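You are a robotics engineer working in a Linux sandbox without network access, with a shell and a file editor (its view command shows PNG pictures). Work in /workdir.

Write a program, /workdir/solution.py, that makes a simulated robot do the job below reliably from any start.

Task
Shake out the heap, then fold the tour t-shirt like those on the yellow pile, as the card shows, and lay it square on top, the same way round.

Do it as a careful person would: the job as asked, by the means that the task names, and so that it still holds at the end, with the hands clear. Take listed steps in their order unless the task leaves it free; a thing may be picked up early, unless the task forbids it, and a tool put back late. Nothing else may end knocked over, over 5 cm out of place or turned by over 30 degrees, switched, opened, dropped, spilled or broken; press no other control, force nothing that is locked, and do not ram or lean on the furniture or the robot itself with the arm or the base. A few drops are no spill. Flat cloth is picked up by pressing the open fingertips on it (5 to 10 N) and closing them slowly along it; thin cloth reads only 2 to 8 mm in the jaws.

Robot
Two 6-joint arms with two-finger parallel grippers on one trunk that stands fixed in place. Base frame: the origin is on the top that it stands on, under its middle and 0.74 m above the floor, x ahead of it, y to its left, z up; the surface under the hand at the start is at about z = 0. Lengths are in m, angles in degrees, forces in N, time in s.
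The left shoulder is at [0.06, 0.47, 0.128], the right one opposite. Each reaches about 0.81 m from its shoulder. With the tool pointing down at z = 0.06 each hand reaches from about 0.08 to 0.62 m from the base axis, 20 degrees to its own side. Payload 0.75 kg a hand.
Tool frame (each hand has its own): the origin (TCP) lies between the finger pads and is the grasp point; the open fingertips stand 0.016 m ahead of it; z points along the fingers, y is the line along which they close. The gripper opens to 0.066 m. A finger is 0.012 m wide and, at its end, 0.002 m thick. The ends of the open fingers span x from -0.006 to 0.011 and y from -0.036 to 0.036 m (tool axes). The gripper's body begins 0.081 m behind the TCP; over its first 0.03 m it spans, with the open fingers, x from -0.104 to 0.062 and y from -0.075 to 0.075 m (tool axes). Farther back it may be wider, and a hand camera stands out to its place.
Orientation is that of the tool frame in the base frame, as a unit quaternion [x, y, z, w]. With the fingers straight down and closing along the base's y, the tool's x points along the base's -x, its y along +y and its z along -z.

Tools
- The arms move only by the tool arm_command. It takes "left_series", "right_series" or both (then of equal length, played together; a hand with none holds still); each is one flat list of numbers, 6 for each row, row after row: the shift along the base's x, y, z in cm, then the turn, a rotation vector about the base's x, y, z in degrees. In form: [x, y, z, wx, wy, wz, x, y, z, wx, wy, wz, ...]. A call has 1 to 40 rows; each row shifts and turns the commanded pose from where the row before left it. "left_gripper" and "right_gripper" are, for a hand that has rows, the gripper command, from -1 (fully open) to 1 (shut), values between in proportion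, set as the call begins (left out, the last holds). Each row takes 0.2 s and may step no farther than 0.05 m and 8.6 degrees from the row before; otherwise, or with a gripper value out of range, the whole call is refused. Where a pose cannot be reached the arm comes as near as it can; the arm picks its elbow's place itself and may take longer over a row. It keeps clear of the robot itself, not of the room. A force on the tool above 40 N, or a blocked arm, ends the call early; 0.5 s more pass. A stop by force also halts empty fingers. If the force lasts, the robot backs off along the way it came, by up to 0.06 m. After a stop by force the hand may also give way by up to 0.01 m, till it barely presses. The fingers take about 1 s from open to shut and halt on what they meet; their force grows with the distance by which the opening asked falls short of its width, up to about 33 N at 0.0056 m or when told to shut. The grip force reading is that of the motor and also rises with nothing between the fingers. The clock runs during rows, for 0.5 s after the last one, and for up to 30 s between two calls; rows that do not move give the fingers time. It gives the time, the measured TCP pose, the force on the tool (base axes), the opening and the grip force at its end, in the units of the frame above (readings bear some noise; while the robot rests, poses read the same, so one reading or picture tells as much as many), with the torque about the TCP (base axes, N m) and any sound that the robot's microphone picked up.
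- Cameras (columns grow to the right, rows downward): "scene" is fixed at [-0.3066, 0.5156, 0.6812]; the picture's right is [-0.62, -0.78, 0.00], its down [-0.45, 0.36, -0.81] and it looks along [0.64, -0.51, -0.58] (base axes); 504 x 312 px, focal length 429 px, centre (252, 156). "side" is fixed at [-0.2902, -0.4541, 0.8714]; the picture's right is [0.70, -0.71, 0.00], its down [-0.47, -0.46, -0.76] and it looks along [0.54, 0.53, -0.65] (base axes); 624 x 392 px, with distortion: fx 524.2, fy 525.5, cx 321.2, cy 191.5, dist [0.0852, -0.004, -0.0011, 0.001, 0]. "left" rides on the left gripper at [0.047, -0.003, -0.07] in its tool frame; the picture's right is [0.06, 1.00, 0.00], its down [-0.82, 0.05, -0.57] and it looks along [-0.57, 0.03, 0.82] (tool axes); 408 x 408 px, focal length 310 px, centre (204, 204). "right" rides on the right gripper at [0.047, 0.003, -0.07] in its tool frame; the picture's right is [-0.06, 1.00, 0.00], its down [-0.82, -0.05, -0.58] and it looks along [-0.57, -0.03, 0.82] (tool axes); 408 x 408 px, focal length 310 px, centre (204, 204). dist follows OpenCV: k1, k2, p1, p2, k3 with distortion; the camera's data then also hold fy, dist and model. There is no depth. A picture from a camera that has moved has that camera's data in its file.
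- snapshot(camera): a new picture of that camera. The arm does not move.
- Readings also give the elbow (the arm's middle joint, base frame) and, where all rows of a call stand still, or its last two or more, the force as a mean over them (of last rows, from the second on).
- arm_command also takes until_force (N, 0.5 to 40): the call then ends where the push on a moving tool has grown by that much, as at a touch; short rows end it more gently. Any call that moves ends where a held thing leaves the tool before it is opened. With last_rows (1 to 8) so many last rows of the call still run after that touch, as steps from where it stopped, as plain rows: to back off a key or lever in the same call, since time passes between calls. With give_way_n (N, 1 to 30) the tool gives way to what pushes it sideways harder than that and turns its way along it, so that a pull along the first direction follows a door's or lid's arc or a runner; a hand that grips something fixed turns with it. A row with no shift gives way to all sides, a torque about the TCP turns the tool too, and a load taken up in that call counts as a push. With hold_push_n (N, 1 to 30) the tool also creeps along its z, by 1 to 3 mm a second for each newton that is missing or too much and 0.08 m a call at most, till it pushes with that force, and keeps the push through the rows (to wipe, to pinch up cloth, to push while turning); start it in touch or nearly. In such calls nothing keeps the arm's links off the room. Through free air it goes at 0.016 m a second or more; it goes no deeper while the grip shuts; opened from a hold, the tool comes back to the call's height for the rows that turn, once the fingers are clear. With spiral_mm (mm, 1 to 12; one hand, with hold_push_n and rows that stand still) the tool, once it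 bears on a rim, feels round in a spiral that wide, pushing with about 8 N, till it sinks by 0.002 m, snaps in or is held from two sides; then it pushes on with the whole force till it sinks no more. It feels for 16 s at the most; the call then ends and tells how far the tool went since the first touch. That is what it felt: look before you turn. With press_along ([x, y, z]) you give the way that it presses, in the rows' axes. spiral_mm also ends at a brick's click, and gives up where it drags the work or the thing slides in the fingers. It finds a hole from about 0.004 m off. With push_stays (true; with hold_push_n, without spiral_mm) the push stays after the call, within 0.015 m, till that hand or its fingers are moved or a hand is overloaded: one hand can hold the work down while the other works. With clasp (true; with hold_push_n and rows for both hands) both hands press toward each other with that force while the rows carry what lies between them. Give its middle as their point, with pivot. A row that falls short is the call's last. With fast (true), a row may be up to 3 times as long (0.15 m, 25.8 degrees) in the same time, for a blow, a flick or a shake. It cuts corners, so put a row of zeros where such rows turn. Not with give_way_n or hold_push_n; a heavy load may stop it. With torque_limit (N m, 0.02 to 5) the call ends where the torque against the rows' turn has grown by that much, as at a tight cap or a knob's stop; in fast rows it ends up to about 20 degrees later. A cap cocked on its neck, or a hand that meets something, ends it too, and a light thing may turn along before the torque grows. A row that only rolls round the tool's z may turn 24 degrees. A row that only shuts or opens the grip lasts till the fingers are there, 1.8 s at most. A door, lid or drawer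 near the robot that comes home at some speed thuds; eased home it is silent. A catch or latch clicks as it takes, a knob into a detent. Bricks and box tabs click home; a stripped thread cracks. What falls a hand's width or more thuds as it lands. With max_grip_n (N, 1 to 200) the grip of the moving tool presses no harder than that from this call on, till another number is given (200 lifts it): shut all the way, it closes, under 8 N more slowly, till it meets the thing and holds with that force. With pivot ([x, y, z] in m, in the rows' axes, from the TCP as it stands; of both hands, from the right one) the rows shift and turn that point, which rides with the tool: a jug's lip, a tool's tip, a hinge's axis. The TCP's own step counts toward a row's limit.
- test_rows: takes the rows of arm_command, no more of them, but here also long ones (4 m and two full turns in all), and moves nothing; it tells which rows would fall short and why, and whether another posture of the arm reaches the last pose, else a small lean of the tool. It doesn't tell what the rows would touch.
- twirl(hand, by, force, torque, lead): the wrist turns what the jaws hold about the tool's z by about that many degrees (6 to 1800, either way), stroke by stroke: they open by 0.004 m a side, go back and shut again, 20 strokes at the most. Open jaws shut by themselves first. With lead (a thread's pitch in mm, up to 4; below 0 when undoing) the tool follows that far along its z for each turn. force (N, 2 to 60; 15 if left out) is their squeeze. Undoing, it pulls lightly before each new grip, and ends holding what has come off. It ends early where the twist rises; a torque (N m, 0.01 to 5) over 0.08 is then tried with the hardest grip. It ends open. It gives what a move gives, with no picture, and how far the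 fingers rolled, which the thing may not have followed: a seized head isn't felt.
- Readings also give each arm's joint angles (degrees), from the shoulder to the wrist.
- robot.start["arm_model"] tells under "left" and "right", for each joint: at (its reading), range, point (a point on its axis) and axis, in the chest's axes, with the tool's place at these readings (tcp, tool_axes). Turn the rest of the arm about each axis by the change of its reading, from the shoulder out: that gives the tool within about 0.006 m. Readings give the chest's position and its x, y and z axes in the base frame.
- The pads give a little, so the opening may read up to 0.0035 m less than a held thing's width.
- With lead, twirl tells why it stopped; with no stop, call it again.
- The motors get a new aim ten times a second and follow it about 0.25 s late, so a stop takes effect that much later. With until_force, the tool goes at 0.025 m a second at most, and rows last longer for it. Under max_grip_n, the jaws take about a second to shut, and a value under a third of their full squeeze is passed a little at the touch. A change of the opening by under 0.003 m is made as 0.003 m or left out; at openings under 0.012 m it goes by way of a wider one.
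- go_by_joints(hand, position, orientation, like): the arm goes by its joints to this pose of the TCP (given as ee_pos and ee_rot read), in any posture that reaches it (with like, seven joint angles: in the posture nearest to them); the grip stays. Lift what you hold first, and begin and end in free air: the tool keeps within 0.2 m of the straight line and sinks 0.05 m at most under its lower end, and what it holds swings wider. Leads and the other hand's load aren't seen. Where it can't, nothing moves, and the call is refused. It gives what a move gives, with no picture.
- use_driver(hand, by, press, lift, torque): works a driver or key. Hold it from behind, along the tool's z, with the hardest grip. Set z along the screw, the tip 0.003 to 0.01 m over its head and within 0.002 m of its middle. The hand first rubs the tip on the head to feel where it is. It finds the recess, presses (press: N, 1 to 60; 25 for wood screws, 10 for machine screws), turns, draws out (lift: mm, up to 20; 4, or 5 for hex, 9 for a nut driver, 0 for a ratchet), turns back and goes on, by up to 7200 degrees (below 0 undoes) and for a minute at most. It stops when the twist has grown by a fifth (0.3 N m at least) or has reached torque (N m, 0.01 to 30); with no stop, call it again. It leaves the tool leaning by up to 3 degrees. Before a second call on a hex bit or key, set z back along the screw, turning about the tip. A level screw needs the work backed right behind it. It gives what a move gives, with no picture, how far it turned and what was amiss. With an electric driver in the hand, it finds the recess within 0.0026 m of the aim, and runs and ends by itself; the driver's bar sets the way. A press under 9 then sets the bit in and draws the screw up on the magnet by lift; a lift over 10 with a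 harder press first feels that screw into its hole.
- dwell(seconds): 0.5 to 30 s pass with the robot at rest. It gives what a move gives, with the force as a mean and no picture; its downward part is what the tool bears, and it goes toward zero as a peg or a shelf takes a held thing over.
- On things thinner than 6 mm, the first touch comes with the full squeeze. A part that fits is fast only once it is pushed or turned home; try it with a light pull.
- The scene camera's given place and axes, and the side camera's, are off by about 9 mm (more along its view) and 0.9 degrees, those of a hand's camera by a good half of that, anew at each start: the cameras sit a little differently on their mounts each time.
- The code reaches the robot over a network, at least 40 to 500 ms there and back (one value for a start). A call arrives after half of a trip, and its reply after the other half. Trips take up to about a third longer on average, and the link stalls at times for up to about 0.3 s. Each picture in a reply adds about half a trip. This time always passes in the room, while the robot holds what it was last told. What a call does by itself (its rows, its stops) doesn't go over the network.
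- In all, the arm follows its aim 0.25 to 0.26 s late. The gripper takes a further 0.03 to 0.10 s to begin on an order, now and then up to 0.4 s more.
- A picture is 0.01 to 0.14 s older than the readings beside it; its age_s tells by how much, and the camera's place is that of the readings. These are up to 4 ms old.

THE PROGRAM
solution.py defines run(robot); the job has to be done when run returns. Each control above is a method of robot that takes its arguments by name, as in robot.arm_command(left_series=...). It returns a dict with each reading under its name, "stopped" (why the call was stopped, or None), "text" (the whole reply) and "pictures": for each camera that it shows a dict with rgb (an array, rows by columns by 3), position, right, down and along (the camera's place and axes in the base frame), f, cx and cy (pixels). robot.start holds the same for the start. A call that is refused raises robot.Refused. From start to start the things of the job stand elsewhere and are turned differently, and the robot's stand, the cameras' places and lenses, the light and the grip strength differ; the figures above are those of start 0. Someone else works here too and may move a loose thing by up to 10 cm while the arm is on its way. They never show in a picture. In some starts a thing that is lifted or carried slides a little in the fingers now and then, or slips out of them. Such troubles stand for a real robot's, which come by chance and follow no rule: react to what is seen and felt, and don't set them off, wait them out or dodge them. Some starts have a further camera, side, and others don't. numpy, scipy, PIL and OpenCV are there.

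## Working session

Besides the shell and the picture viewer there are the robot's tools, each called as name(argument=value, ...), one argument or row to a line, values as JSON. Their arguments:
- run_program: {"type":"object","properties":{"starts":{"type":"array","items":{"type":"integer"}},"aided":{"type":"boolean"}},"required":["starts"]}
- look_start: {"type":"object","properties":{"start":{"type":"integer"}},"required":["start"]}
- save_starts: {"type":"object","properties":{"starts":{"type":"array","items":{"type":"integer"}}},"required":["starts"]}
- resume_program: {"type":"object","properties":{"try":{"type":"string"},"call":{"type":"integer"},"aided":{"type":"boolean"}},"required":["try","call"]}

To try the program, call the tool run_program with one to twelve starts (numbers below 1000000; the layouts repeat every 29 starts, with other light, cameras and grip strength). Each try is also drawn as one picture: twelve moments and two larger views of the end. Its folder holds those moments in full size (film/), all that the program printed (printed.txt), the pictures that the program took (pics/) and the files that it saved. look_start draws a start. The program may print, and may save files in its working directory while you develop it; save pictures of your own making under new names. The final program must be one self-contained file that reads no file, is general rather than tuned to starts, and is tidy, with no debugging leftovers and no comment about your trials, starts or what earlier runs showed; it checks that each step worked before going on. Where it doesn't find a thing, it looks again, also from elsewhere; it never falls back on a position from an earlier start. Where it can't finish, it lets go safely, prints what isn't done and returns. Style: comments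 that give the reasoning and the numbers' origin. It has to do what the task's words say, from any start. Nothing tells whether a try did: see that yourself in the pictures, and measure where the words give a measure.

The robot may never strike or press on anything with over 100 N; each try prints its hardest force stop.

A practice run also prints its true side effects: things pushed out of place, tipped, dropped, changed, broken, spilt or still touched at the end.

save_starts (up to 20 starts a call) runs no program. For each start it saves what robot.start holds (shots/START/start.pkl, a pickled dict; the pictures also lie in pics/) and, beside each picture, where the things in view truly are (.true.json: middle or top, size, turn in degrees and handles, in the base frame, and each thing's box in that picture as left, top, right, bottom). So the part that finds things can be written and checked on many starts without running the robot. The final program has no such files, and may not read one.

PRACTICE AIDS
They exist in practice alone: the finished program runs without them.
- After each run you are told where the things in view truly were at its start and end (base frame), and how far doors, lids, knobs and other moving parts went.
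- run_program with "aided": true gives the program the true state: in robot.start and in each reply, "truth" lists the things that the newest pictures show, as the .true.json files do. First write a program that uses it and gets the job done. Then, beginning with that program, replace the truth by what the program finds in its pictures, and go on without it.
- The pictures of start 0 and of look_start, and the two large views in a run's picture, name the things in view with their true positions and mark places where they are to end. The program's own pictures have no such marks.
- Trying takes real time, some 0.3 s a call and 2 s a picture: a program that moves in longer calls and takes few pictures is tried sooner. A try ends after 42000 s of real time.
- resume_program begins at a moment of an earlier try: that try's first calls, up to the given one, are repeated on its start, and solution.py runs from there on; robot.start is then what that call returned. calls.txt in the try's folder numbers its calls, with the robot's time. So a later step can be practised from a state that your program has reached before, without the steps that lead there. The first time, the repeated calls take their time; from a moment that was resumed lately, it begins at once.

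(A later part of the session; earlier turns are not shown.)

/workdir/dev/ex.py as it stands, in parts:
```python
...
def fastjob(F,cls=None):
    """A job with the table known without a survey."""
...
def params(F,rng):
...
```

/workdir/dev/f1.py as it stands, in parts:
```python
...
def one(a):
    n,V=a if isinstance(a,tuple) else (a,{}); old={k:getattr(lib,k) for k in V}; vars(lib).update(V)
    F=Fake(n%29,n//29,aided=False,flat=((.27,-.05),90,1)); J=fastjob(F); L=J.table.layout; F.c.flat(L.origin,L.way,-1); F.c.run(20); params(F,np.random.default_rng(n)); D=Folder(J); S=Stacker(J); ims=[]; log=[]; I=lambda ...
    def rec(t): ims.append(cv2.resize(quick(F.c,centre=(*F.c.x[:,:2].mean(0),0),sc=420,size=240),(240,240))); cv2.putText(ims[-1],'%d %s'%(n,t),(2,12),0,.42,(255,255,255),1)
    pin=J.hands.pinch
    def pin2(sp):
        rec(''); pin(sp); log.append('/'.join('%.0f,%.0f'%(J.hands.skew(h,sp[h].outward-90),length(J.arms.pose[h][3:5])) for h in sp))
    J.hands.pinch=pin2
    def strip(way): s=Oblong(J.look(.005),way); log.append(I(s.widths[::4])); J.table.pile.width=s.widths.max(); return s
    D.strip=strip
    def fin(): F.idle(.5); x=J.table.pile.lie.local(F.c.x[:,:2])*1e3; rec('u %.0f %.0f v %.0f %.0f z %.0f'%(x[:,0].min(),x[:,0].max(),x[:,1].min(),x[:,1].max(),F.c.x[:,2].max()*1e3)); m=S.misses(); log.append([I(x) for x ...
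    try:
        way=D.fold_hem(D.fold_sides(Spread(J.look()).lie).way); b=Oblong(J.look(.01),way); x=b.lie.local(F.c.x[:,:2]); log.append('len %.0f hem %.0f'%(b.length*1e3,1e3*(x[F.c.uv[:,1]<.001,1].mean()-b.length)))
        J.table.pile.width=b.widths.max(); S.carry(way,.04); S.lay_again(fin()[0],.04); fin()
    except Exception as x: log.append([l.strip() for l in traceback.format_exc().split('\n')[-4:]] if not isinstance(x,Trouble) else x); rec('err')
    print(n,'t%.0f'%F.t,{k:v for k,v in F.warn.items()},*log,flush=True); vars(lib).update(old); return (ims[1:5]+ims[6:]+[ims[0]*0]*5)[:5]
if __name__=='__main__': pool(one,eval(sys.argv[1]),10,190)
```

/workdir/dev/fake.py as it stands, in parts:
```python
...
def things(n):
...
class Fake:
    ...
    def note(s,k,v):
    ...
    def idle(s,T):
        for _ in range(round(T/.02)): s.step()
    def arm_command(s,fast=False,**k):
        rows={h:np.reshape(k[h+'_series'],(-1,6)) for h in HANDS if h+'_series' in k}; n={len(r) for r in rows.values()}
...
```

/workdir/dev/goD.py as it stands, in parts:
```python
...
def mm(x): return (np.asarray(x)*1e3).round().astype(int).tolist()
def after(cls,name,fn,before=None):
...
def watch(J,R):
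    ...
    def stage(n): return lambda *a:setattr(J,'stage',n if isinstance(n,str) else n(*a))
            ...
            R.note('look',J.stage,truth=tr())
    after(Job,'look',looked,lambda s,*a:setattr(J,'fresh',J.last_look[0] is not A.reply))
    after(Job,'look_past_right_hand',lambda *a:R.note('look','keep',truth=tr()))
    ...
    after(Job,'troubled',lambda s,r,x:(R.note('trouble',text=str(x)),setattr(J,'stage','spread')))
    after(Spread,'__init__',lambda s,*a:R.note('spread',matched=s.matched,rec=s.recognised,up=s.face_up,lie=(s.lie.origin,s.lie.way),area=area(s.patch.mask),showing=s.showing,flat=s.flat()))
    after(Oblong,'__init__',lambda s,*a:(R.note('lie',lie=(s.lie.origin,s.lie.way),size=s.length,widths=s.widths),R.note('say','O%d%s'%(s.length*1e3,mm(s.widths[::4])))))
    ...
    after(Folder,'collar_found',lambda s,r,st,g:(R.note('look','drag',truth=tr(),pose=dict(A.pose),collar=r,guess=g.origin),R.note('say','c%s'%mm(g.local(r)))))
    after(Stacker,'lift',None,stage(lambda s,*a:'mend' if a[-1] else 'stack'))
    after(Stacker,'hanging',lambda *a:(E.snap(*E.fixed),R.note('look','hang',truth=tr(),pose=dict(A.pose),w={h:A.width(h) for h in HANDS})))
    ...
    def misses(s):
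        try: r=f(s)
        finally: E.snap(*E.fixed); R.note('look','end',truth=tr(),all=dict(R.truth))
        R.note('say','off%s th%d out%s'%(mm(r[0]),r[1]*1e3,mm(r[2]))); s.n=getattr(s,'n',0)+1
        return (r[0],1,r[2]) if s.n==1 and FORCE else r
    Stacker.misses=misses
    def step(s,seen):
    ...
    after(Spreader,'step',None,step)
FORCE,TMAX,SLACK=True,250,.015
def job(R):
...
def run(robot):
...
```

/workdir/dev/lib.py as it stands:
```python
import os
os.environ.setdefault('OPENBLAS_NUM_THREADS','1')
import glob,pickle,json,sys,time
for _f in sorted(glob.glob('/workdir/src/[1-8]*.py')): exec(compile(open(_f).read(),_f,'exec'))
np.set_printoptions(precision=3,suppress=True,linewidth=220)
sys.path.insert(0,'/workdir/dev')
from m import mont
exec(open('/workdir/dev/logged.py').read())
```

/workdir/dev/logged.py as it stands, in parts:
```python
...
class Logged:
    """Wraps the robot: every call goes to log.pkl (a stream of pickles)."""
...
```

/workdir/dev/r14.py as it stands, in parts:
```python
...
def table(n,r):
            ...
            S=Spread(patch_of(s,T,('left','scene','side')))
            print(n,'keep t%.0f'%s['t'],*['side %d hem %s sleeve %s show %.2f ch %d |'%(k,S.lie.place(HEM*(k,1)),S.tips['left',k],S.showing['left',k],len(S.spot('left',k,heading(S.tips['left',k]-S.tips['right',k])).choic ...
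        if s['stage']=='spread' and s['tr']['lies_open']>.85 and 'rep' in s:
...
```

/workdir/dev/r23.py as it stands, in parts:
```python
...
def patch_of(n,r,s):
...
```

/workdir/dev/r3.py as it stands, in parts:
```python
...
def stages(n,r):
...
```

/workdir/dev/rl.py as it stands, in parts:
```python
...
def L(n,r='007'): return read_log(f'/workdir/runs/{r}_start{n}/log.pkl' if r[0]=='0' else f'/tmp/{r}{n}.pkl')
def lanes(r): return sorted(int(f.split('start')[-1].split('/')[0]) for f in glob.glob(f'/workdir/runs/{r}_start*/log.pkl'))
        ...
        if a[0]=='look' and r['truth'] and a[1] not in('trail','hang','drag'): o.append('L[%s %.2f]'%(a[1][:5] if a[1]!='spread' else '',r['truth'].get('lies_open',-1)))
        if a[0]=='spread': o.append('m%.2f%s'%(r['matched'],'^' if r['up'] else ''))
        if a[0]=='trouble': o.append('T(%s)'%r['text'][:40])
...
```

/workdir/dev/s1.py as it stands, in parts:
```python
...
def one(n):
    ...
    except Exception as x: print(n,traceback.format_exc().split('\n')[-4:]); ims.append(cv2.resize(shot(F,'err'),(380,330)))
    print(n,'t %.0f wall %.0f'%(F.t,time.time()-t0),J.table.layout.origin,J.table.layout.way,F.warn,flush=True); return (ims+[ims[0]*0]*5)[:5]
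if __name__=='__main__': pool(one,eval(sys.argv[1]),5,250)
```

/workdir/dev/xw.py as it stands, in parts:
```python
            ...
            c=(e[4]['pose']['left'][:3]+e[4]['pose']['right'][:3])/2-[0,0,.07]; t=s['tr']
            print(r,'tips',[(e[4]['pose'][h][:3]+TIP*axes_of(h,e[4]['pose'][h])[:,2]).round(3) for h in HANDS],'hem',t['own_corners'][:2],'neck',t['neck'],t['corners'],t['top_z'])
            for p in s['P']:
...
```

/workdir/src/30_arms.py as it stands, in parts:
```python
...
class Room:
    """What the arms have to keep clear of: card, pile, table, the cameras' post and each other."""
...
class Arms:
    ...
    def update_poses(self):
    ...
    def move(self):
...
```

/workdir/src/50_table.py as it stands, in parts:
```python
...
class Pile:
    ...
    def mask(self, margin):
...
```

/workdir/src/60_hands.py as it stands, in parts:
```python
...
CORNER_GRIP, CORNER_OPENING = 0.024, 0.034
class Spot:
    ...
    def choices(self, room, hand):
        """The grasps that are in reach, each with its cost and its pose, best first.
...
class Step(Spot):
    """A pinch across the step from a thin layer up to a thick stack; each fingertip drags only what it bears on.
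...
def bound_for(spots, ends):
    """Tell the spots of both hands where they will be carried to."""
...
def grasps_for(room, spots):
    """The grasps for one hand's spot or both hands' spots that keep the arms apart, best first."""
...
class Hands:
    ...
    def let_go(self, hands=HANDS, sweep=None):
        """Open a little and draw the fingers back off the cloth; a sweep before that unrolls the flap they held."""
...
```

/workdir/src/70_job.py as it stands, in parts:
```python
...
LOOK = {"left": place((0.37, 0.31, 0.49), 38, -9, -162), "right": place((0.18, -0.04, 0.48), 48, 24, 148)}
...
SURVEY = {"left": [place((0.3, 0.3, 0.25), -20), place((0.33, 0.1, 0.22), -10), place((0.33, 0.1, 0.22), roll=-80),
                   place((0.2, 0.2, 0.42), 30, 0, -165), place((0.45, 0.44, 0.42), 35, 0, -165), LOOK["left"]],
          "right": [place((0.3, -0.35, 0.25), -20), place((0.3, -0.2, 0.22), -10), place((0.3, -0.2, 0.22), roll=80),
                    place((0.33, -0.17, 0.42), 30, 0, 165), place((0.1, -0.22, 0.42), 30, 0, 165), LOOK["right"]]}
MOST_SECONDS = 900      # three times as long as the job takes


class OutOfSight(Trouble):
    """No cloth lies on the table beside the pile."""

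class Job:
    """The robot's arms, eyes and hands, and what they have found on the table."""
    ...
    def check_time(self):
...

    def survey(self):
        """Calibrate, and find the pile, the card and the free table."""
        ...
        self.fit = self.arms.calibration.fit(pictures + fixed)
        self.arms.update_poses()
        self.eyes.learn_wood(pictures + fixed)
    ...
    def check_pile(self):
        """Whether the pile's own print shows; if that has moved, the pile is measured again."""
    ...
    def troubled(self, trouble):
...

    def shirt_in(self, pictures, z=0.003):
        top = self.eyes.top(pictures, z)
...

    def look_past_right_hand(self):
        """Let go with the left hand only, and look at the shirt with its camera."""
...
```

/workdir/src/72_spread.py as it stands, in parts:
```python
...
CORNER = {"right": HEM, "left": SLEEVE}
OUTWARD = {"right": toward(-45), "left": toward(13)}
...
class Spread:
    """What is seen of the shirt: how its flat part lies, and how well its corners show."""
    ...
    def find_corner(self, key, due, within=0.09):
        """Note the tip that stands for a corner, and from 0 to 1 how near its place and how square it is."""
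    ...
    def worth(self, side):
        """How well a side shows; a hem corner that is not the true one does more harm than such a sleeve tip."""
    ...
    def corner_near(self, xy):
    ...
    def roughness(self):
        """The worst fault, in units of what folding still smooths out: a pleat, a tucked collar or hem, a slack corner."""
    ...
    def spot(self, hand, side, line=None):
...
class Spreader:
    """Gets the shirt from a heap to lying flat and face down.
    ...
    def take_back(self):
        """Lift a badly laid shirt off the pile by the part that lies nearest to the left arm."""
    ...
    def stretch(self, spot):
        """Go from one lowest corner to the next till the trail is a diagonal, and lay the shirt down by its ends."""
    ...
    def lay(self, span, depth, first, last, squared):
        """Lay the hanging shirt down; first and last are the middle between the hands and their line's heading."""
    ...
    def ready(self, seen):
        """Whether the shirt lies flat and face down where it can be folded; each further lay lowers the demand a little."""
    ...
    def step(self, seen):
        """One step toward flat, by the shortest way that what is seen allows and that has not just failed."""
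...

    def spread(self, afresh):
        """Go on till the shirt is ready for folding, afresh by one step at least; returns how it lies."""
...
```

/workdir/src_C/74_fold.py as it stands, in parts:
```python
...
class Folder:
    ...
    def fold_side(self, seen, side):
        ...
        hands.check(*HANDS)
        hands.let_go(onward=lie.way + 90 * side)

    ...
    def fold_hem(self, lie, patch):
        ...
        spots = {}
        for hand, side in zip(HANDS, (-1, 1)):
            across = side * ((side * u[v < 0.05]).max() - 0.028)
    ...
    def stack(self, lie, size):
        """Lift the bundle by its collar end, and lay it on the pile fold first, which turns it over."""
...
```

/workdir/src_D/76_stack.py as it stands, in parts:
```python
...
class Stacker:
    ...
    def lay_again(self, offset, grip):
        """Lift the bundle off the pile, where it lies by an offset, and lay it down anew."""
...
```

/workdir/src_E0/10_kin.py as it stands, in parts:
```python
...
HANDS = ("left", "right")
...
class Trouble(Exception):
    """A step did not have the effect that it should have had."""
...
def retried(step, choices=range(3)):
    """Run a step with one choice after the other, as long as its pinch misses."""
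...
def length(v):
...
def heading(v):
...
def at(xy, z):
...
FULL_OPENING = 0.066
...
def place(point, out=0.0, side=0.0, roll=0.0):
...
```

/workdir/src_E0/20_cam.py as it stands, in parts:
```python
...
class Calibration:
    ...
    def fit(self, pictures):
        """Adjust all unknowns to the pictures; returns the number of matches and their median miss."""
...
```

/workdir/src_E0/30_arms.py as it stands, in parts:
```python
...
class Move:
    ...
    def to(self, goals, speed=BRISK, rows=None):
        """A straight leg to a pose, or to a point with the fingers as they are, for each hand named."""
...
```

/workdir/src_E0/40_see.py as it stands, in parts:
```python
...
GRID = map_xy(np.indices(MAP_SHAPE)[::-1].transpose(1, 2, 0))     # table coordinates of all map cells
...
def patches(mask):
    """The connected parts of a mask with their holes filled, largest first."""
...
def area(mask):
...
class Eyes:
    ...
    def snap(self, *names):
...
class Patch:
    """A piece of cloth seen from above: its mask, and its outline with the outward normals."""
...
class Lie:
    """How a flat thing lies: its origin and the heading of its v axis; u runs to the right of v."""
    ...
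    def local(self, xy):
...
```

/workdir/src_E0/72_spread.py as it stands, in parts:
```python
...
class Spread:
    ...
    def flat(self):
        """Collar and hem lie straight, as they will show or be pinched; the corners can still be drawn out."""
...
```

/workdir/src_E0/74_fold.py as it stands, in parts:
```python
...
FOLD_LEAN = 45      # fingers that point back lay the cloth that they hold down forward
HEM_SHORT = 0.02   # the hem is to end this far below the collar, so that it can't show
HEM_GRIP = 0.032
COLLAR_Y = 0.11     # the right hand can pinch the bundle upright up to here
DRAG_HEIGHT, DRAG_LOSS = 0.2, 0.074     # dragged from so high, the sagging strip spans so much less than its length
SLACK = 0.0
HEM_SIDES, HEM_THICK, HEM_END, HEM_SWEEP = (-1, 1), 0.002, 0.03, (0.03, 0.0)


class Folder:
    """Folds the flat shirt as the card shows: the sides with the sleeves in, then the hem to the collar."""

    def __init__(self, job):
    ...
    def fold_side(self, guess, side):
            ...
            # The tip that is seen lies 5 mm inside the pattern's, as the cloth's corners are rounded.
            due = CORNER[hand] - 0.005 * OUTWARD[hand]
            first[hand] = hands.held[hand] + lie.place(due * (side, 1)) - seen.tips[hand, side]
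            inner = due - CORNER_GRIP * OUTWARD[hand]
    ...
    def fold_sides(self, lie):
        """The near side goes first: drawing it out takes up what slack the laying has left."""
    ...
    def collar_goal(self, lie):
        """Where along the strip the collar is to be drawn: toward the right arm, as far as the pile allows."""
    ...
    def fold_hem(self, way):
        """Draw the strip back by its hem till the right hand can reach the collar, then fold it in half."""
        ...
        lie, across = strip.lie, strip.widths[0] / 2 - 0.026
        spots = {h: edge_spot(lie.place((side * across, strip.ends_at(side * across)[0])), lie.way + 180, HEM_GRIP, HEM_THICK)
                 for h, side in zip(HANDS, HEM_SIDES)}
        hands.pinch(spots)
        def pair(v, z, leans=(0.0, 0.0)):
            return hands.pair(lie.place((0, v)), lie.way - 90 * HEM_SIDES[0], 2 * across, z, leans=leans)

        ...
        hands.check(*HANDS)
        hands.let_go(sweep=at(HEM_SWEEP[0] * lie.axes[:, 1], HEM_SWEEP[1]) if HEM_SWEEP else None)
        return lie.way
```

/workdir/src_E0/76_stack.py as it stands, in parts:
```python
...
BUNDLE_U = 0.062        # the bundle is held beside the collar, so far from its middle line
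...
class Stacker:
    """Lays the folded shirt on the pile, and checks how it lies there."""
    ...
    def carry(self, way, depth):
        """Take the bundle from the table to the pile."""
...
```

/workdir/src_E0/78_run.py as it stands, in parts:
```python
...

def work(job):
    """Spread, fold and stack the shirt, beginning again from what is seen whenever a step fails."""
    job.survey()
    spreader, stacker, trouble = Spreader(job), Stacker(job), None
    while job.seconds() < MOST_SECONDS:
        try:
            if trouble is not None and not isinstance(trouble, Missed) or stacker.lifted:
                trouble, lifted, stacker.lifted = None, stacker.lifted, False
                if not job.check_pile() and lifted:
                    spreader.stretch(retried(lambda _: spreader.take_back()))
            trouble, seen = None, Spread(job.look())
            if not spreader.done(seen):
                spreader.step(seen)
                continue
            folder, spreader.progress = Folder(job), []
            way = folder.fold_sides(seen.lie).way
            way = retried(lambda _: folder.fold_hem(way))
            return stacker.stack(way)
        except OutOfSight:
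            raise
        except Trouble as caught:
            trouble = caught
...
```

```bash
cd /workdir; python3 - <<'EOF'
def sub(f,a,b,n=1):
    p='/workdir/src/'+f; s=open(p).read(); assert s.count(a)>=1,(f,a); open(p,'w').write(s.replace(a,b,n))
def between(f,a,b,new):
    p='/workdir/src/'+f; s=open(p).read(); i=s.index(a); j=s.index(b,i) if b else len(s); open(p,'w').write(s[:i]+new+s[j:])
between('72_spread.py','    def spread(self, afresh)',None,'''    def spread(self):
        """Go on till the shirt has been laid down ready for folding; returns how it lies."""
        while True:
            seen = Spread(self.job.look())
            if self.laid and self.ready(seen):
                self.laid, self.progress = [], []
                return seen.lie
            self.job.check_time()
            try:
                self.step(seen)
                self.misses = 0
            except Missed as miss:
                self.job.troubled(miss)
                self.misses += 1
''')
between('70_job.py','    def survey(self)','        self.arms.update_poses()','''    def tour(self):
        """Pictures of the whole table by the hand cameras."""
        pictures = []
        for poses in zip(*SURVEY.values()):
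            self.arms.move().to(dict(zip(HANDS, poses))).run()
            pictures += self.eyes.snap(*HANDS)
        return pictures

    def survey(self):
        """Calibrate, and find the pile, the card and the free table."""
        pictures, fixed = self.tour(), self.eyes.snap(*self.eyes.fixed)
        self.fit = self.arms.calibration.fit(pictures + fixed)
''')
between('70_job.py','    def shirt_in','    def look_past_right','''    def beside_pile(self, pictures, z=0.003):
        """The largest piece of cloth that the pictures show beside the pile, or None; a scrap does not count."""
        top = self.eyes.top(pictures, z)
        found = patches(top.yellow & ~self.table.pile.mask(0.015))
        return Patch(found[0], top) if found and area(found[0]) > 0.002 else None

    def shirt_in(self, pictures, z=0.003):
        patch = self.beside_pile(pictures, z)
        if patch is None:
            raise Trouble("the shirt is not in sight")
        return patch

    def overview(self):
        """Let go and take pictures from above, unless nothing has moved since the last ones."""
        if self.last_look[0] is not self.arms.reply:
            self.hands.let_go()
            self.arms.move().to(LOOK).run({h: FULL_OPENING for h in HANDS})
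            self.last_look = self.arms.reply, self.eyes.snap(*HANDS)
        return self.last_look[1]

    def look(self, z=0.003):
        """The shirt, whose edges lie at about the height z, as seen from above or else from all round."""
        return self.beside_pile(self.overview(), z) or self.shirt_in(self.tour(), z)

''')
between('70_job.py','class OutOfSight','class Job','')
between('78_run.py','MOST_SECONDS',None,'''def work(job):
    """Spread, fold and stack the shirt, beginning again from what is seen whenever a step fails."""
    job.survey()
    spreader, stacker, failures = Spreader(job), Stacker(job), 0
    while True:
        try:
            # After a failure the shirt may lie on the pile and hide its print.
            if failures and not job.check_pile() and (stacker.lifted or not job.beside_pile(job.overview())):
                stacker.lifted = False
                spreader.stretch(retried(lambda _: spreader.take_back()))
            stacker.lifted = False
            lie, folder = spreader.spread(), Folder(job)
            way = folder.fold_sides(lie).way
            return stacker.stack(retried(lambda _: folder.fold_hem(way)))
        except Trouble as trouble:
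            job.troubled(trouble)
            failures += 1
            job.check_time()
            if failures == MOST_FAILURES:
                raise
''')
sub('78_run.py','def work','''MOST_FAILURES = 8


def work''')
between('74_fold.py','HEM_SHORT =','COLLAR_Y','''HEM_SHORT = 0.02    # the hem is laid this far below the collar, which leaves the shoulders bare for the next pinch
HEM_GRIP, HEM_END = 0.026, 0.022        # how far inside the hem it is pinched, and how high it is let go
''')
between('74_fold.py','SLACK = 0.0','\n\nclass Folder','''SLACK = 0.0
''')
sub('74_fold.py','''HEM_GRIP, HEM_THICK)
                 for h, side in zip(HANDS, HEM_SIDES)}''','''HEM_GRIP, 0.002)
                 for h, side in zip(HANDS, (-1, 1))}''')
sub('74_fold.py','lie.way - 90 * HEM_SIDES[0]','lie.way + 90')
sub('74_fold.py','zip(HANDS, HEM_SIDES)','zip(HANDS, (-1, 1))')
sub('74_fold.py','sweep=at(HEM_SWEEP[0] * lie.axes[:, 1], HEM_SWEEP[1]) if HEM_SWEEP else None','sweep=at(0.03 * lie.axes[:, 1], 0)')
sub('74_fold.py','''            due = CORNER[hand] - 0.005 * OUTWARD[hand]
''','''            # One that lies farther in may be slack or tucked under, so it is drawn out part of the way.
            due = 0.6 * (CORNER[hand] - 0.005 * OUTWARD[hand]) + 0.4 * lie.local(seen.tips[hand, side]) * (side, 1)
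''')
EOF
cd dev; python3 - <<'EOF'
s=open('fake.py').read()
if 'def test_rows' not in s:
    s=s.replace("    def arm_command(s,","    def test_rows(s,**k):\n        s.idle(.1); return {'text':'every row is in reach','stopped':None}\n    def arm_command(s,"); open('fake.py','w').write(s)
s=open('goD.py').read()
s='''W_={'HEM_END':.03,'HEM_GRIP':.032}; LO={'STACK_END':.022}
LANES={0:{},28:W_,21:LO,11:{**W_,**LO},8:{},18:W_,3:LO,1:{**W_,**LO},2:{},4:W_,6:LO,23:{**W_,**LO}}
'''+s[s.index('def mm('):]
s=s.replace("after(Job,'look',looked,","after(Job,'overview',looked,")
s=s.replace("flat=s.flat())","flat=s.roughness()<1,rough=s.roughness())")
s=s.replace("""    after(Stacker,'lift',None,stage(lambda s,*a:'mend' if a[-1] else 'stack'))""","""    after(Stacker,'lift',None,stage('stack'))
    after(Spreader,'lay_by_ends',None,lambda s,a:R.note('say','ENDS%d'%(a*1e3)))
    after(Arms,'in_reach',lambda s,r,*a:r or R.note('say','nr'))""")
s=s.replace("; s.n=getattr(s,'n',0)+1\n        return (r[0],1,r[2]) if s.n==1 and FORCE else r","\n        if STOP: raise TimeoutError('stacked')\n        return r")
s=s.replace("FORCE,TMAX,SLACK=True,250,.015","STOP,TMAX,SLACK=True,300,.012").replace("140*60","165*60")
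s=s.replace("""        try: r=f(s)
""","""        try: r=f(s)
        except Trouble as x:
            if STOP: raise TimeoutError(str(x))
            raise
""")
open('goE.py','w').write(s)
EOF
cat > tryB.py <<'EOF'
# tryB.py gofile "[starts]" : the dev runner on the stand-in
from ex import *
import lib
def one(n):
    exec(open(sys.argv[1]).read(),vars(lib)); F=Fake(n%29,n//29); params(F,np.random.default_rng(n)); R=Logged(F,'/tmp/f%d.pkl'%n); vars(lib).update(lib.LANES.get(n,{})); lib.BOTH_HALVES=0
    try: lib.job(R)
    except Exception: R.note('error',text=traceback.format_exc())
    print(n,F.warn,flush=True)
with mp.Pool(2,maxtasksperchild=1) as p: p.map(one,eval(sys.argv[2]),1)
EOF
sed -i "s/o.append('m%.2f%s'%(r\['matched'\],'^' if r\['up'\] else ''))/o.append('m%.2f%s%s'%(r['matched'],'^' if r['up'] else '','r%.1f'%r['rough'] if r.get('rough',9)<3 else ''))/" rl.py
time python3 tryB.py goE.py "[0,1,2,3,4,6,8,11]"; python3 rl.py f "[0,1,2,3,4,6,8,11]"
```

```text
1 {'overstretch': (0.015, 88.0)}
0 {'overstretch': (0.003, 78.9)}
2 {'overstretch': (0.013, 297.9)}
3 {'overstretch': (0.026, 270.0)}
6 {'overstretch': (0.011, 293.4)}
4 {'overstretch': (0.019, 132.5)}
8 {'overstretch': (0.013, 108.4)}
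11 {'overstretch': (0.003, 278.5)}
== 0 wall 2 min sim 320: cal(0,0.00) L[ 0.22] m0.19 22:P[l2.0] 229 36:P[l2.0] 451 50:P[l2.0] 472 63:P[l2.0] 485 75:P[r2.0] ENDS570 L[keep 0.60] m0.56 92:P[l2.0] L[ 0.64] m0.42 sleeve 113:P[l2.0] 508 125:P[r2.0] ENDS570 L[keep 0.57] m0.49 L[ 0.58] m0.49 sleeve 146:P[l2.0] 506 158:P[r2.0] ENDS570 L[keep 0.50] m0.34 L[ 0.50] m0.36 tip 180:P[l2.0] 302 194:P[l2.0] 516 206:P[r2.0] ENDS570 L[keep 0.55] m0.30 223:P[l2.0] L[ 0.50] m0.27 tip 244:P[l2.0] 518 256:P[r2.0] ENDS570 L[keep 0.51] m0.36 L[ 0.51] m0.36 tip 277:P[l2.0] 497 289:P[r2.0] ENDS570 L[keep 0.56] m0.49 306:P[l2.0] L[ 0.87] m0.83^ END tmax
== 1 wall 2 min sim 316: cal(0,0.00) L[ 0.18] m0.17 22:P[l2.0] 305 36:P[l2.0] 520 48:P[r2.0] ENDS570 L[keep 0.69] m1.05^ 65:P[l2.0] L[ 0.95] m1.30 side 85:P[l2.0 r2.0] L[ 0.99] m1.50r1.0 m1.50r1.0 105:P[l2.0 r2.0] L[side- 0.66] m0.96 m0.96 118:P[l2.0 r2.0] L[side1 0.36] O458[125, 137, 155] T(the sides are not folded to the pile's w) pile1 L[ 0.36] m0.45 136:P[l2.0] 214 150:P[l2.0] 400 164:P[l2.0] 458 177:P[l2.0] 473 189:P[r2.0] ENDS570 L[keep 0.46] m0.65 L[ 0.47] m0.67 tip 210:P[l2.0] 477 224:P[l2.0] 483 237:P[l2.0] 476 249:P[r2.0] ENDS570 L[keep 0.51] m0.41 L[ 0.51] m0.42 tip 272:P[l2.0] 520 284:P[r2.0] ENDS570 L[keep 0.65] m0.88 301:P[l2.0] L[ 0.98] m1.47^r2.1 END tmax
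== 2 wall 2 min sim 308: cal(0,0.00) L[ 0.17] m0.21 22:P[l2.0] 243 36:P[l2.0] 459 50:P[l2.0] 498 61:P[r2.0] ENDS570 L[keep 0.41] m0.28 L[ 0.41] m0.27 tip 84:P[l2.0] 460 97:P[l2.0] 433 110:P[l2.0] 445 122:P[r2.0] ENDS570 L[keep 0.48] m0.60 L[ 0.52] m0.61 tip 144:P[l2.0] 459 158:P[l2.0] 483 171:P[l2.0] 489 183:P[r2.0] ENDS570 L[keep 0.43] m0.35 L[ 0.43] m0.27 tip 205:P[l2.0] 530 217:P[r2.0] ENDS570 L[keep 0.56] m0.53 235:P[l2.0] ENDS542 L[ 0.62] m0.65 254:P[l2.0 r2.0] L[ 0.62] m0.63 side 274:P[l2.0 r2.0] L[ 0.86] m0.75^ side 294:P[l2.0 r2.0] L[ 0.92] m1.04r1.9 END tmax
== 3 wall 2 min sim 334: cal(0,0.00) L[ 0.15] m0.15 22:P[l2.0] 269 35:P[l2.0] 479 49:P[l2.0] 508 60:P[r2.0] ENDS570 L[keep 0.67] m0.87^ 77:P[l2.0] L[ 0.78] m0.91 sleeve 98:P[l2.0] 498 110:P[r2.0] ENDS570 L[keep 0.66] m0.77^ 127:P[l2.0] L[ 0.84] m0.95 side 147:P[l2.0 r2.0] L[ 0.87] m0.90 side 167:P[l2.0 r2.0] L[ 0.88] m0.92 side 187:P[l2.0 r2.0] L[ 0.89] m0.91 side 207:P[l2.0 r2.0] L[ 0.89] m0.88r2.9 side 226:P[l2.0 r2.0] L[ 0.90] m0.91r2.7 side 246:P[l2.0 r2.0] L[ 0.90] m0.92r2.8 side 266:P[l2.0 r2.0] L[ 0.90] m0.94r2.7 side 286:P[l2.0 r2.0] L[ 0.91] m0.95r2.7 sleeve 306:P[l2.0] 487 318:P[r2.0] ENDS570 L[keep 0.26] m0.39 L[ 0.26] m0.38 END tmax
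== 4 wall 2 min sim 338: cal(0,0.00) L[ 0.21] m0.19 22:P[l2.0] 392 35:P[l2.0] 531 46:P[r2.0] ENDS570 L[keep 0.64] m0.70 63:P[l2.0] ENDS542 L[ 0.58] m0.45 m0.45 tip 80:P[l2.0] 500 92:P[r2.0] ENDS570 L[keep 0.56] m0.39 110:P[l2.0] ENDS542 L[ 0.64] m0.67 129:P[l2.0 r2.0] L[ 0.85] m1.10^ side 149:P[l2.0 r2.0] L[ 0.99] m1.37r2.6 side 168:P[l2.0 r2.0] L[ 1.01] m1.72r0.6 m1.72r0.6 189:P[l2.0 r2.0] L[side- 0.69] m0.99 m0.99 202:P[l2.0 r2.0] L[side1 0.39] O460[135, 145, 161] T(the sides are not folded to the pile's w) pile1 L[ 0.39] m0.42 220:P[l2.0] 204 234:P[l2.0] 410 248:P[l2.0] 473 261:P[l2.0] 490 273:P[r2.0] ENDS570 L[keep 0.50] m0.67 L[ 0.51] m0.69 tip 295:P[l2.0] 519 306:P[r2.0] ENDS570 L[keep 0.71] m1.09^ 324:P[l2.0] L[ 0.95] m1.29 END tmax
== 6 wall 2 min sim 303: cal(0,0.00) L[ 0.21] m0.25 22:P[l2.0] 224 35:P[l2.0] 520 47:P[r2.0] ENDS570 L[keep 0.63] m0.78 63:P[l2.0] ENDS542 L[ 0.65] m0.55 81:P[l2.0 r2.0] L[ 0.77] m0.79 side 101:P[l2.0 r2.0] L[ 0.80] m0.79^ side 121:P[l2.0 r2.0] L[ 0.96] m1.12r1.4 side 140:P[l2.0 r2.0] L[ 0.95] m1.10r1.5 side 160:P[l2.0 r2.0] L[ 0.96] m1.14r1.4 side 180:P[l2.0 r2.0] L[ 0.96] m1.23^r1.3 side 200:P[l2.0 r2.0] L[ 0.98] m1.27r1.4 side 220:P[l2.0 r2.0] L[ 0.98] m1.28r1.3 sleeve 240:P[l2.0] 509 252:P[r2.0] ENDS570 L[keep 0.73] m1.02^ 270:P[l2.0] L[ 0.97] m1.23r1.6 side 290:P[l2.0 r2.0] L[ 0.98] m1.24r1.5 END tmax
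== 8 wall 2 min sim 326: cal(0,0.00) L[ 0.16] m0.21 22:P[l2.0] 439 36:P[l2.0] 491 48:P[r2.0] ENDS570 L[keep 0.66] m0.46 66:P[l2.0] ENDS542 L[ 0.64] m0.65 85:P[l2.0 r2.0] L[ 0.93] m1.18^ side 104:P[l2.0 r2.0] L[ 0.99] m1.41r1.5 side 124:P[l2.0 r2.0] L[ 1.00] m1.67^r0.7 side 144:P[l2.0 r2.0] L[ 1.00] m1.61r0.8 m1.61r0.8 164:P[l2.0 r2.0] L[side- 0.69] m0.96 m0.96 178:P[l2.0 r2.0] L[side1 0.38] O459[134, 143, 159] T(the sides are not folded to the pile's w) pile1 L[ 0.38] m0.43 196:P[l2.0] 281 210:P[l2.0] 399 224:P[l2.0] 406 237:P[l2.0] 516 249:P[r2.0] ENDS570 L[keep 0.46] m0.44 L[ 0.47] m0.46 tip 272:P[l2.0] 457 285:P[l2.0] 481 299:P[l2.0] 443 310:P[r2.0] ENDS570 L[keep 0.51] m0.35 L[ 0.52] m0.32 END tmax
== 11 wall 2 min sim 308: cal(0,0.00) L[ 0.21] m0.27 22:P[l2.0] 166 36:P[l2.0] 431 50:P[l2.0] 521 61:P[r2.0] ENDS570 L[keep 0.31] m0.36 L[ 0.31] m0.33 tip 84:P[l2.0] 443 98:P[l2.0] 451 111:P[l2.0] 412 123:P[r2.0] ENDS570 L[keep 0.40] m0.24 L[ 0.41] m0.20 tip 145:P[l2.0] 343 159:P[l2.0] 433 172:P[l2.0] 457 184:P[r2.0] ENDS570 L[keep 0.52] m0.28 L[ 0.51] m0.28 tip 206:P[l2.0] 524 218:P[r2.0] ENDS570 L[keep 0.55] m0.41 235:P[l2.0] L[ 0.79] m0.55^ side 255:P[l2.0 r2.0] L[ 0.81] m0.56^ side 275:P[l2.0 r2.0] L[ 0.81] m0.57^ side 294:P[l2.0 r2.0] L[ 0.82] m0.56^ END tmax
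real	8m16.732s
user	15m38.119s
sys	0m2.226s
```

```bash
cd /workdir/dev; cat > r24.py <<'EOF'
# r24.py round : decisions after diagonal lays, on real pictures
from r23 import *
r=sys.argv[1]; ims=[]
for n in lanes(r):
    S=stages(n,r); G=L(n,r)
    for i,s in enumerate(S):
        if s['stage']!='keep': continue
        rel=[e[4]['pose'] for e in G if e[0]=='note' and e[3][0]=='release' and e[1]<s['t']][-1]; laid=[rel[h][:2] for h in HANDS]
        Z=Spread(patch_of(n,r,s)); l,q=map(Z.corner_near,laid); C=np.array(s['tr']['own_corners'])[:,:2]; tr=''.join('HHSS'[length(C-x).argmin()]+('' if length(C-x).min()<.06 else '?') for x in laid)
        k=''.join('H' if c[0]=='right' else 'S' for c in(l,q)); o=[n,'t%.0f'%s['t'],'R%d'%Z.recognised,k,'true',tr]; R=Room()
        if Z.recognised and k[1]=='H': o+=['show %.2f'%Z.showing['left',q[1]],'err %.0f'%(1e3*length(C[2:]-Z.tips['left',q[1]]).min()),len(Z.spot('left',q[1]).choices(R,'left'))]
        elif Z.recognised and k=='HS':
            f='left',-q[1]; Z.find_corner(f,Z.due[f],.13); o+=['show %.2f'%Z.showing[f],'err %.0f'%(1e3*length(C[2:]-Z.tips[f]).min()),len(Z.spot(*f).choices(R,'left')),Z.tips[f]]
        elif Z.recognised:
            Z=Spread(patch_of(n,r,S[i+1])); sl=Z.corner_near(laid[1]); Z.find_corner(sl,laid[1]-(0,CORNER_GRIP),.07); line=heading(Z.tips[sl]-Z.tips['right',sl[1]]); lay=Lie((.31,-.07),90)
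            sp=bound_for({h:Z.spot(h,sl[1],line) for h in HANDS},{h:lay.place(CORNER[h]-CORNER_GRIP*OUTWARD[h]) for h in HANDS}); g=next(grasps_for(R,sp),None)
            o+=[sl,'worth %.2f'%Z.worth(sl[1]),'err %.0f %.0f'%(1e3*length(C[2:]-Z.tips[sl]).min(),1e3*length(C[:2]-Z.tips['right',sl[1]]).min()),g,'span %.3f'%length(Z.tips[sl]-Z.tips['right',sl[1]])]
        print(*o)
EOF
python3 r24.py 011
```

```text
0 t69 R1 HS true HS show 0.18 err 12 174 [0.164 0.304]
0 t132 R1 SH true SH show 0.88 err 16 241
0 t167 R1 SS true SS ('left', 1) worth 0.48 err 28 1 {'left': (0, 90, -12), 'right': (0, 90, 0)} span 0.292
0 t201 R1 SH true SH show 0.84 err 17 242
0 t236 R0 HS true HS?
1 t92 R1 SH true SH show 0.81 err 13 244
2 t90 R1 HS true HS show 0.81 err 14 97 [0.17  0.346]
2 t148 R1 SH true SH show 0.82 err 17 237
3 t71 R1 SH true SH show 0.84 err 13 250
3 t128 R1 SH true SH show 0.89 err 12 239
3 t293 R1 SH true SH show 0.80 err 11 244
4 t86 R1 HS true HS show 0.36 err 17 169 [0.212 0.338]
4 t128 R1 SH true SH show 0.84 err 15 242
6 t102 R1 SH true SH show 0.97 err 15 244
8 t67 R1 HS true HS show 0.64 err 37 74 [0.17 0.36]
8 t112 R1 SH true SH show 0.48 err 15 244
11 t70 R1 SH true SH show 0.94 err 6 239
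18 t87 R1 HS true HS show 0.85 err 12 224 [0.17  0.274]
18 t125 R1 SS true SS ('left', 1) worth 0.53 err 15 7 {'left': (0, 90, -18), 'right': (0, 90, 0)} span 0.273
18 t195 R1 SH true S?H show 0.00 err 108 236
18 t266 R1 HS true HS show 0.16 err 15 207 [0.196 0.304]
21 t70 R0 HS true HS
21 t106 R1 SH true SH show 0.91 err 20 249
23 t75 R1 HS true HS show 0.67 err 34 44 [0.172 0.386]
23 t114 R1 SH true SH show 0.63 err 13 242
28 t64 R1 HS true HS show 0.54 err 6 129 [0.164 0.324]
28 t99 R0 HS true S?H
28 t135 R1 HS true HS show 0.74 err 8 55 [0.152 0.356]
28 t200 R0 SH true S?H?
28 t268 R0 HS true H?S
```

```bash
cd /workdir/dev; python3 - <<'EOF'
s=open('f1.py').read()
s=s.replace("S.carry(way,.04); S.lay_again(fin()[0],.04); fin()","lib.SLACK=.03; S.carry(way,.033); fin()").replace("(ims[1:5]+ims[6:]+[ims[0]*0]*5)[:5]","(ims+[ims[0]*0]*5)[:5]")
open('f1.py','w').write(s)
EOF
time python3 f1.py "[0,1,3,6,11,28,12,17]"
```

```text
0 t75 {} 0,12/0,0 0,0/-15,0 [142, 157, 170] 0,12/0,18 len 248 hem -4 0,27/20,36 the print does not show on top
1 t70 {} 0,0/0,0 0,0/0,6 [141, 151, 164] 0,12/0,18 len 231 hem -9 0,20/10,31 [[-5, 4], 24, [17, -3, 11, 25]]
6 t71 {} 0,6/-0,0 0,0/-30,12 [145, 156, 167] 10,12/-0,18 len 231 hem -15 -0,23/40,36 [[13, 9], 13, [17, -2, 20, 16]]
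3 t70 {} 0,0/-0,0 0,0/0,0 [136, 142, 154] 0,12/0,18 len 231 hem -34 0,20/20,31 [[16, 23], 32, [16, -7, 44, 6]]
28 t70 {} -0,12/0,0 0,0/-15,6 [144, 150, 160] -50,12/0,12 len 234 hem -10 -0,21/40,41 [[29, 13], 13, [12, -2, 33, 28]]
11 t71 {} 0,6/-0,0 0,0/-30,12 [145, 149, 154] 20,12/0,18 len 229 hem -38 -0,23/40,36 [[13, 15], 31, [13, -7, 46, 8]]
12 t47 {} 0,0/-0,0 -0,0/0,0 [141, 153, 157] -30,7/0,12 len 453 hem -69 the folded shirt is not of the pile's size
17 t72 {} 0,6/0,0 0,0/-30,12 [143, 155, 167] 0,12/0,12 len 233 hem -5 0,23/40,36 [[22, -1], 12, [5, -2, 30, 22]]
real	1m20.797s
user	2m29.762s
sys	0m1.013s
```

View /workdir/view/a.jpg

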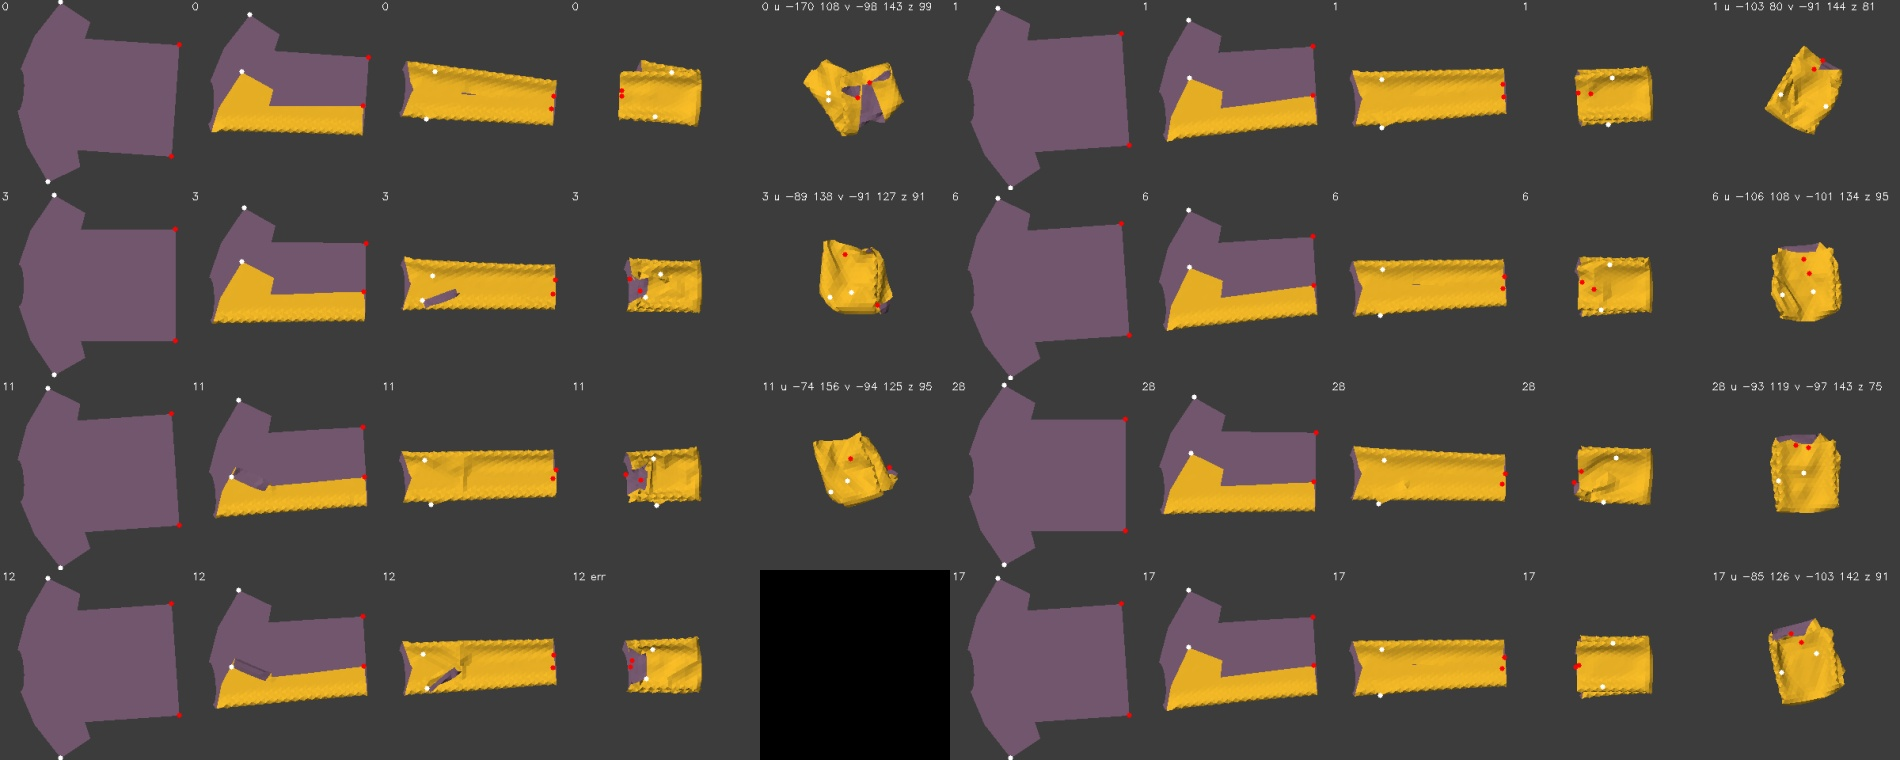

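```bash
cd /workdir/dev; cat > g1.py <<'EOF'
from ex import *
import lib
class F0:
    def __init__(s,n):
        from fake import things
        t=things(n); p=t['folded tour t-shirt']; k=t['folding card']; s.pile=np.array(p['centre'][:2]),p['yaw']; s.card=np.array(k['centre'][:2]),k['yaw']; s.cast={}; s.start=pickle.load(open(f'/workdir/shots/{n}/start.pkl','rb'))
def one(n):
    F=F0(n); J=fastjob(F); T=J.table; D=Folder(J); L=T.layout; top=D.collar_goal(L); size=.25; b=Lie(L.place((0,top-size)),L.way); grip=.071
    gap=cKDTree(GRID[T.pile.mask(0)]).query(b.place(np.c_[np.linspace(-.1,.1,21),np.zeros(21)]))[0].min()
    sp={h:Step(b.place((s*BUNDLE_U,size-grip)),b.way,.057,range(-40,41,10),.001,.0065) for h,s in zip(HANDS,(1,-1))}; bound_for(sp,{h:T.pile.lie.place((s*BUNDLE_U,.07)) for h,s in zip(HANDS,(-1,1))})
    g=next(grasps_for(T.room,sp),None)
    return '%d pile %s %.0f layout %s %d collar %s gap %.0f %s'%(n,F.pile[0],F.pile[1]+90,L.origin,L.way,L.place((0,top)),gap*1e3,g and list(g.values()))
if __name__=='__main__':
    with mp.Pool(2) as p: print(*p.map(one,[n for n in range(29) if n!=22]),sep='\n')
EOF
python3 g1.py; python3 - <<'EOF'
import os,sys; os.chdir('/workdir/dev'); sys.path.insert(0,'.')
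from rl import *
V=pickle.load(open('/workdir/st/h18.pkl','rb')); print({k:(v if len(str(v))<400 else '...') for k,v in V.items()} if isinstance(V,dict) else type(V))
EOF
```

```text
0 pile [ 0.061 -0.228] 16 layout [ 0.27  -0.075] 86 collar [0.283 0.11 ] gap 11 [(0, 90, -24), (30, -90, -18)]
1 pile [ 0.168 -0.239] -28 layout [ 0.305 -0.065] 94 collar [0.292 0.115] gap 3 [(0, -90, 6), (20, -90, -18)]
2 pile [ 0.12  -0.251] -5 layout [ 0.305 -0.095] 90 collar [0.305 0.11 ] gap 14 [(0, -90, 0), (20, -90, -24)]
3 pile [ 0.153 -0.239] -7 layout [ 0.28 -0.09] 90 collar [0.28  0.115] gap 5 [(0, -90, 0), (20, -90, -24)]
4 pile [ 0.156 -0.243] 9 layout [ 0.295 -0.08 ] 90 collar [0.295 0.125] gap 1 [(0, 90, -18), (20, -90, -30)]
5 pile [ 0.115 -0.21 ] 15 layout [ 0.34 -0.04] 94 collar [0.33 0.11] gap 29 [(0, 90, -18), (10, -90, -30)]
6 pile [ 0.164 -0.195] 7 layout [ 0.335 -0.045] 94 collar [0.32  0.175] gap 1 [(0, 90, -12), (40, -90, -30)]
7 pile [ 0.119 -0.227] -7 layout [ 0.3  -0.08] 90 collar [0.3   0.115] gap 1 [(0, -90, 0), (20, -90, -24)]
8 pile [ 0.16 -0.22] 11 layout [ 0.305 -0.06 ] 98 collar [0.274 0.16 ] gap 2 [(0, 90, -12), (20, -90, -36)]
9 pile [ 0.138 -0.21 ] 14 layout [ 0.345 -0.04 ] 94 collar [0.335 0.11 ] gap 12 [(0, 90, -18), (10, -90, -30)]
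10 pile [ 0.182 -0.192] -16 layout [ 0.34 -0.04] 94 collar [0.326 0.155] gap 3 [(0, -90, 0), (40, -90, -24)]
11 pile [ 0.177 -0.208] 14 layout [ 0.335 -0.045] 94 collar [0.32  0.175] gap 2 [(0, 90, -12), (40, -90, -30)]
12 pile [ 0.182 -0.245] 28 layout [ 0.295 -0.065] 94 collar [0.28 0.15] gap 1 [(0, 90, -24), (30, -90, -24)]
13 pile [ 0.185 -0.198] -10 layout [ 0.355 -0.04 ] 98 collar [0.328 0.155] gap 1 [(0, -90, 0), (30, -90, -24)]
14 pile [ 0.193 -0.25 ] 26 layout [ 0.305 -0.07 ] 90 collar [0.305 0.145] gap 4 [(0, 90, -18), (40, -90, -24)]
15 pile [ 0.117 -0.196] 16 layout [ 0.34 -0.03] 94 collar [0.33 0.11] gap 23 [(0, 90, -18), (10, -90, -30)]
16 pile [ 0.104 -0.204] 4 layout [ 0.31 -0.06] 90 collar [0.31  0.155] gap 1 [(0, 90, -18), (40, -90, -24)]
17 pile [ 0.148 -0.211] 13 layout [ 0.335 -0.045] 94 collar [0.32 0.17] gap 2 [(0, 90, -12), (40, -90, -30)]
18 pile [ 0.14  -0.222] 13 layout [ 0.315 -0.06 ] 94 collar [0.3  0.16] gap 1 [(0, 90, -18), (40, -90, -24)]
19 pile [ 0.168 -0.209] 6 layout [ 0.31 -0.06] 90 collar [0.31  0.155] gap 1 [(0, 90, -18), (40, -90, -24)]
20 pile [ 0.13  -0.251] 0 layout [ 0.265 -0.1  ] 90 collar [0.265 0.11 ] gap 8 [(0, -90, 12), (30, -90, -12)]
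21 pile [ 0.128 -0.231] 10 layout [ 0.315 -0.07 ] 90 collar [0.315 0.14 ] gap 1 [(0, 90, -12), (20, -90, -36)]
23 pile [ 0.106 -0.189] 7 layout [ 0.34  -0.035] 94 collar [0.33 0.11] gap 30 [(0, 90, -18), (10, -90, -30)]
24 pile [ 0.155 -0.215] 16 layout [ 0.325 -0.05 ] 94 collar [0.31 0.17] gap 1 [(0, 90, -12), (40, -90, -30)]
25 pile [ 0.186 -0.244] 24 layout [ 0.31  -0.065] 90 collar [0.31 0.14] gap 0 [(0, 90, -12), (20, -90, -36)]
26 pile [ 0.177 -0.241] 9 layout [ 0.315 -0.075] 90 collar [0.315 0.13 ] gap 2 [(0, -90, 0), (30, -90, -24)]
27 pile [ 0.152 -0.238] 17 layout [ 0.305 -0.07 ] 90 collar [0.305 0.145] gap 3 [(0, 90, -18), (40, -90, -24)]
28 pile [ 0.158 -0.17 ] 1 layout [ 0.305 -0.045] 90 collar [0.305 0.185] gap 1 [(0, 90, -6), (40, -90, -36)]
{'n': 123, 'pinched': {'left': array([  0.374,   0.097,   0.016,   7.748, -21.865, 130.752]), 'right': array([  0.241,   0.091,   0.016,   5.344, -35.127,  45.297])}, 'held': {'left': array([0.37 , 0.092]), 'right': array([0.25, 0.09])}, 'V': '...', 'reply': '...', 'errors': '...', 'wood': {'right': np.float64(0.4500000000000002), 'scene': np.float64(0.3900000000000001), 'left': np.float64(0.4500000000000002), 'side': np.float64(0.4700000000000002)}, 'pile': '...', 'aim': {'left': (array([0.378, 0.096, 0.014]), array([[ 0.984,  0.025, -0.179],
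       [-0.043, -0.931, -0.362],
       [-0.176,  0.364, -0.915]])), 'right': (array([0.242, 0.092, 0.013]), array([[-0.764, -0.353,  0.541],
       [-0.461,  0.884, -0.074],
       [-0.452, -0.306, -0.838]]))}, 'opening': {'left': 0.0, 'right': 0.0}}
```

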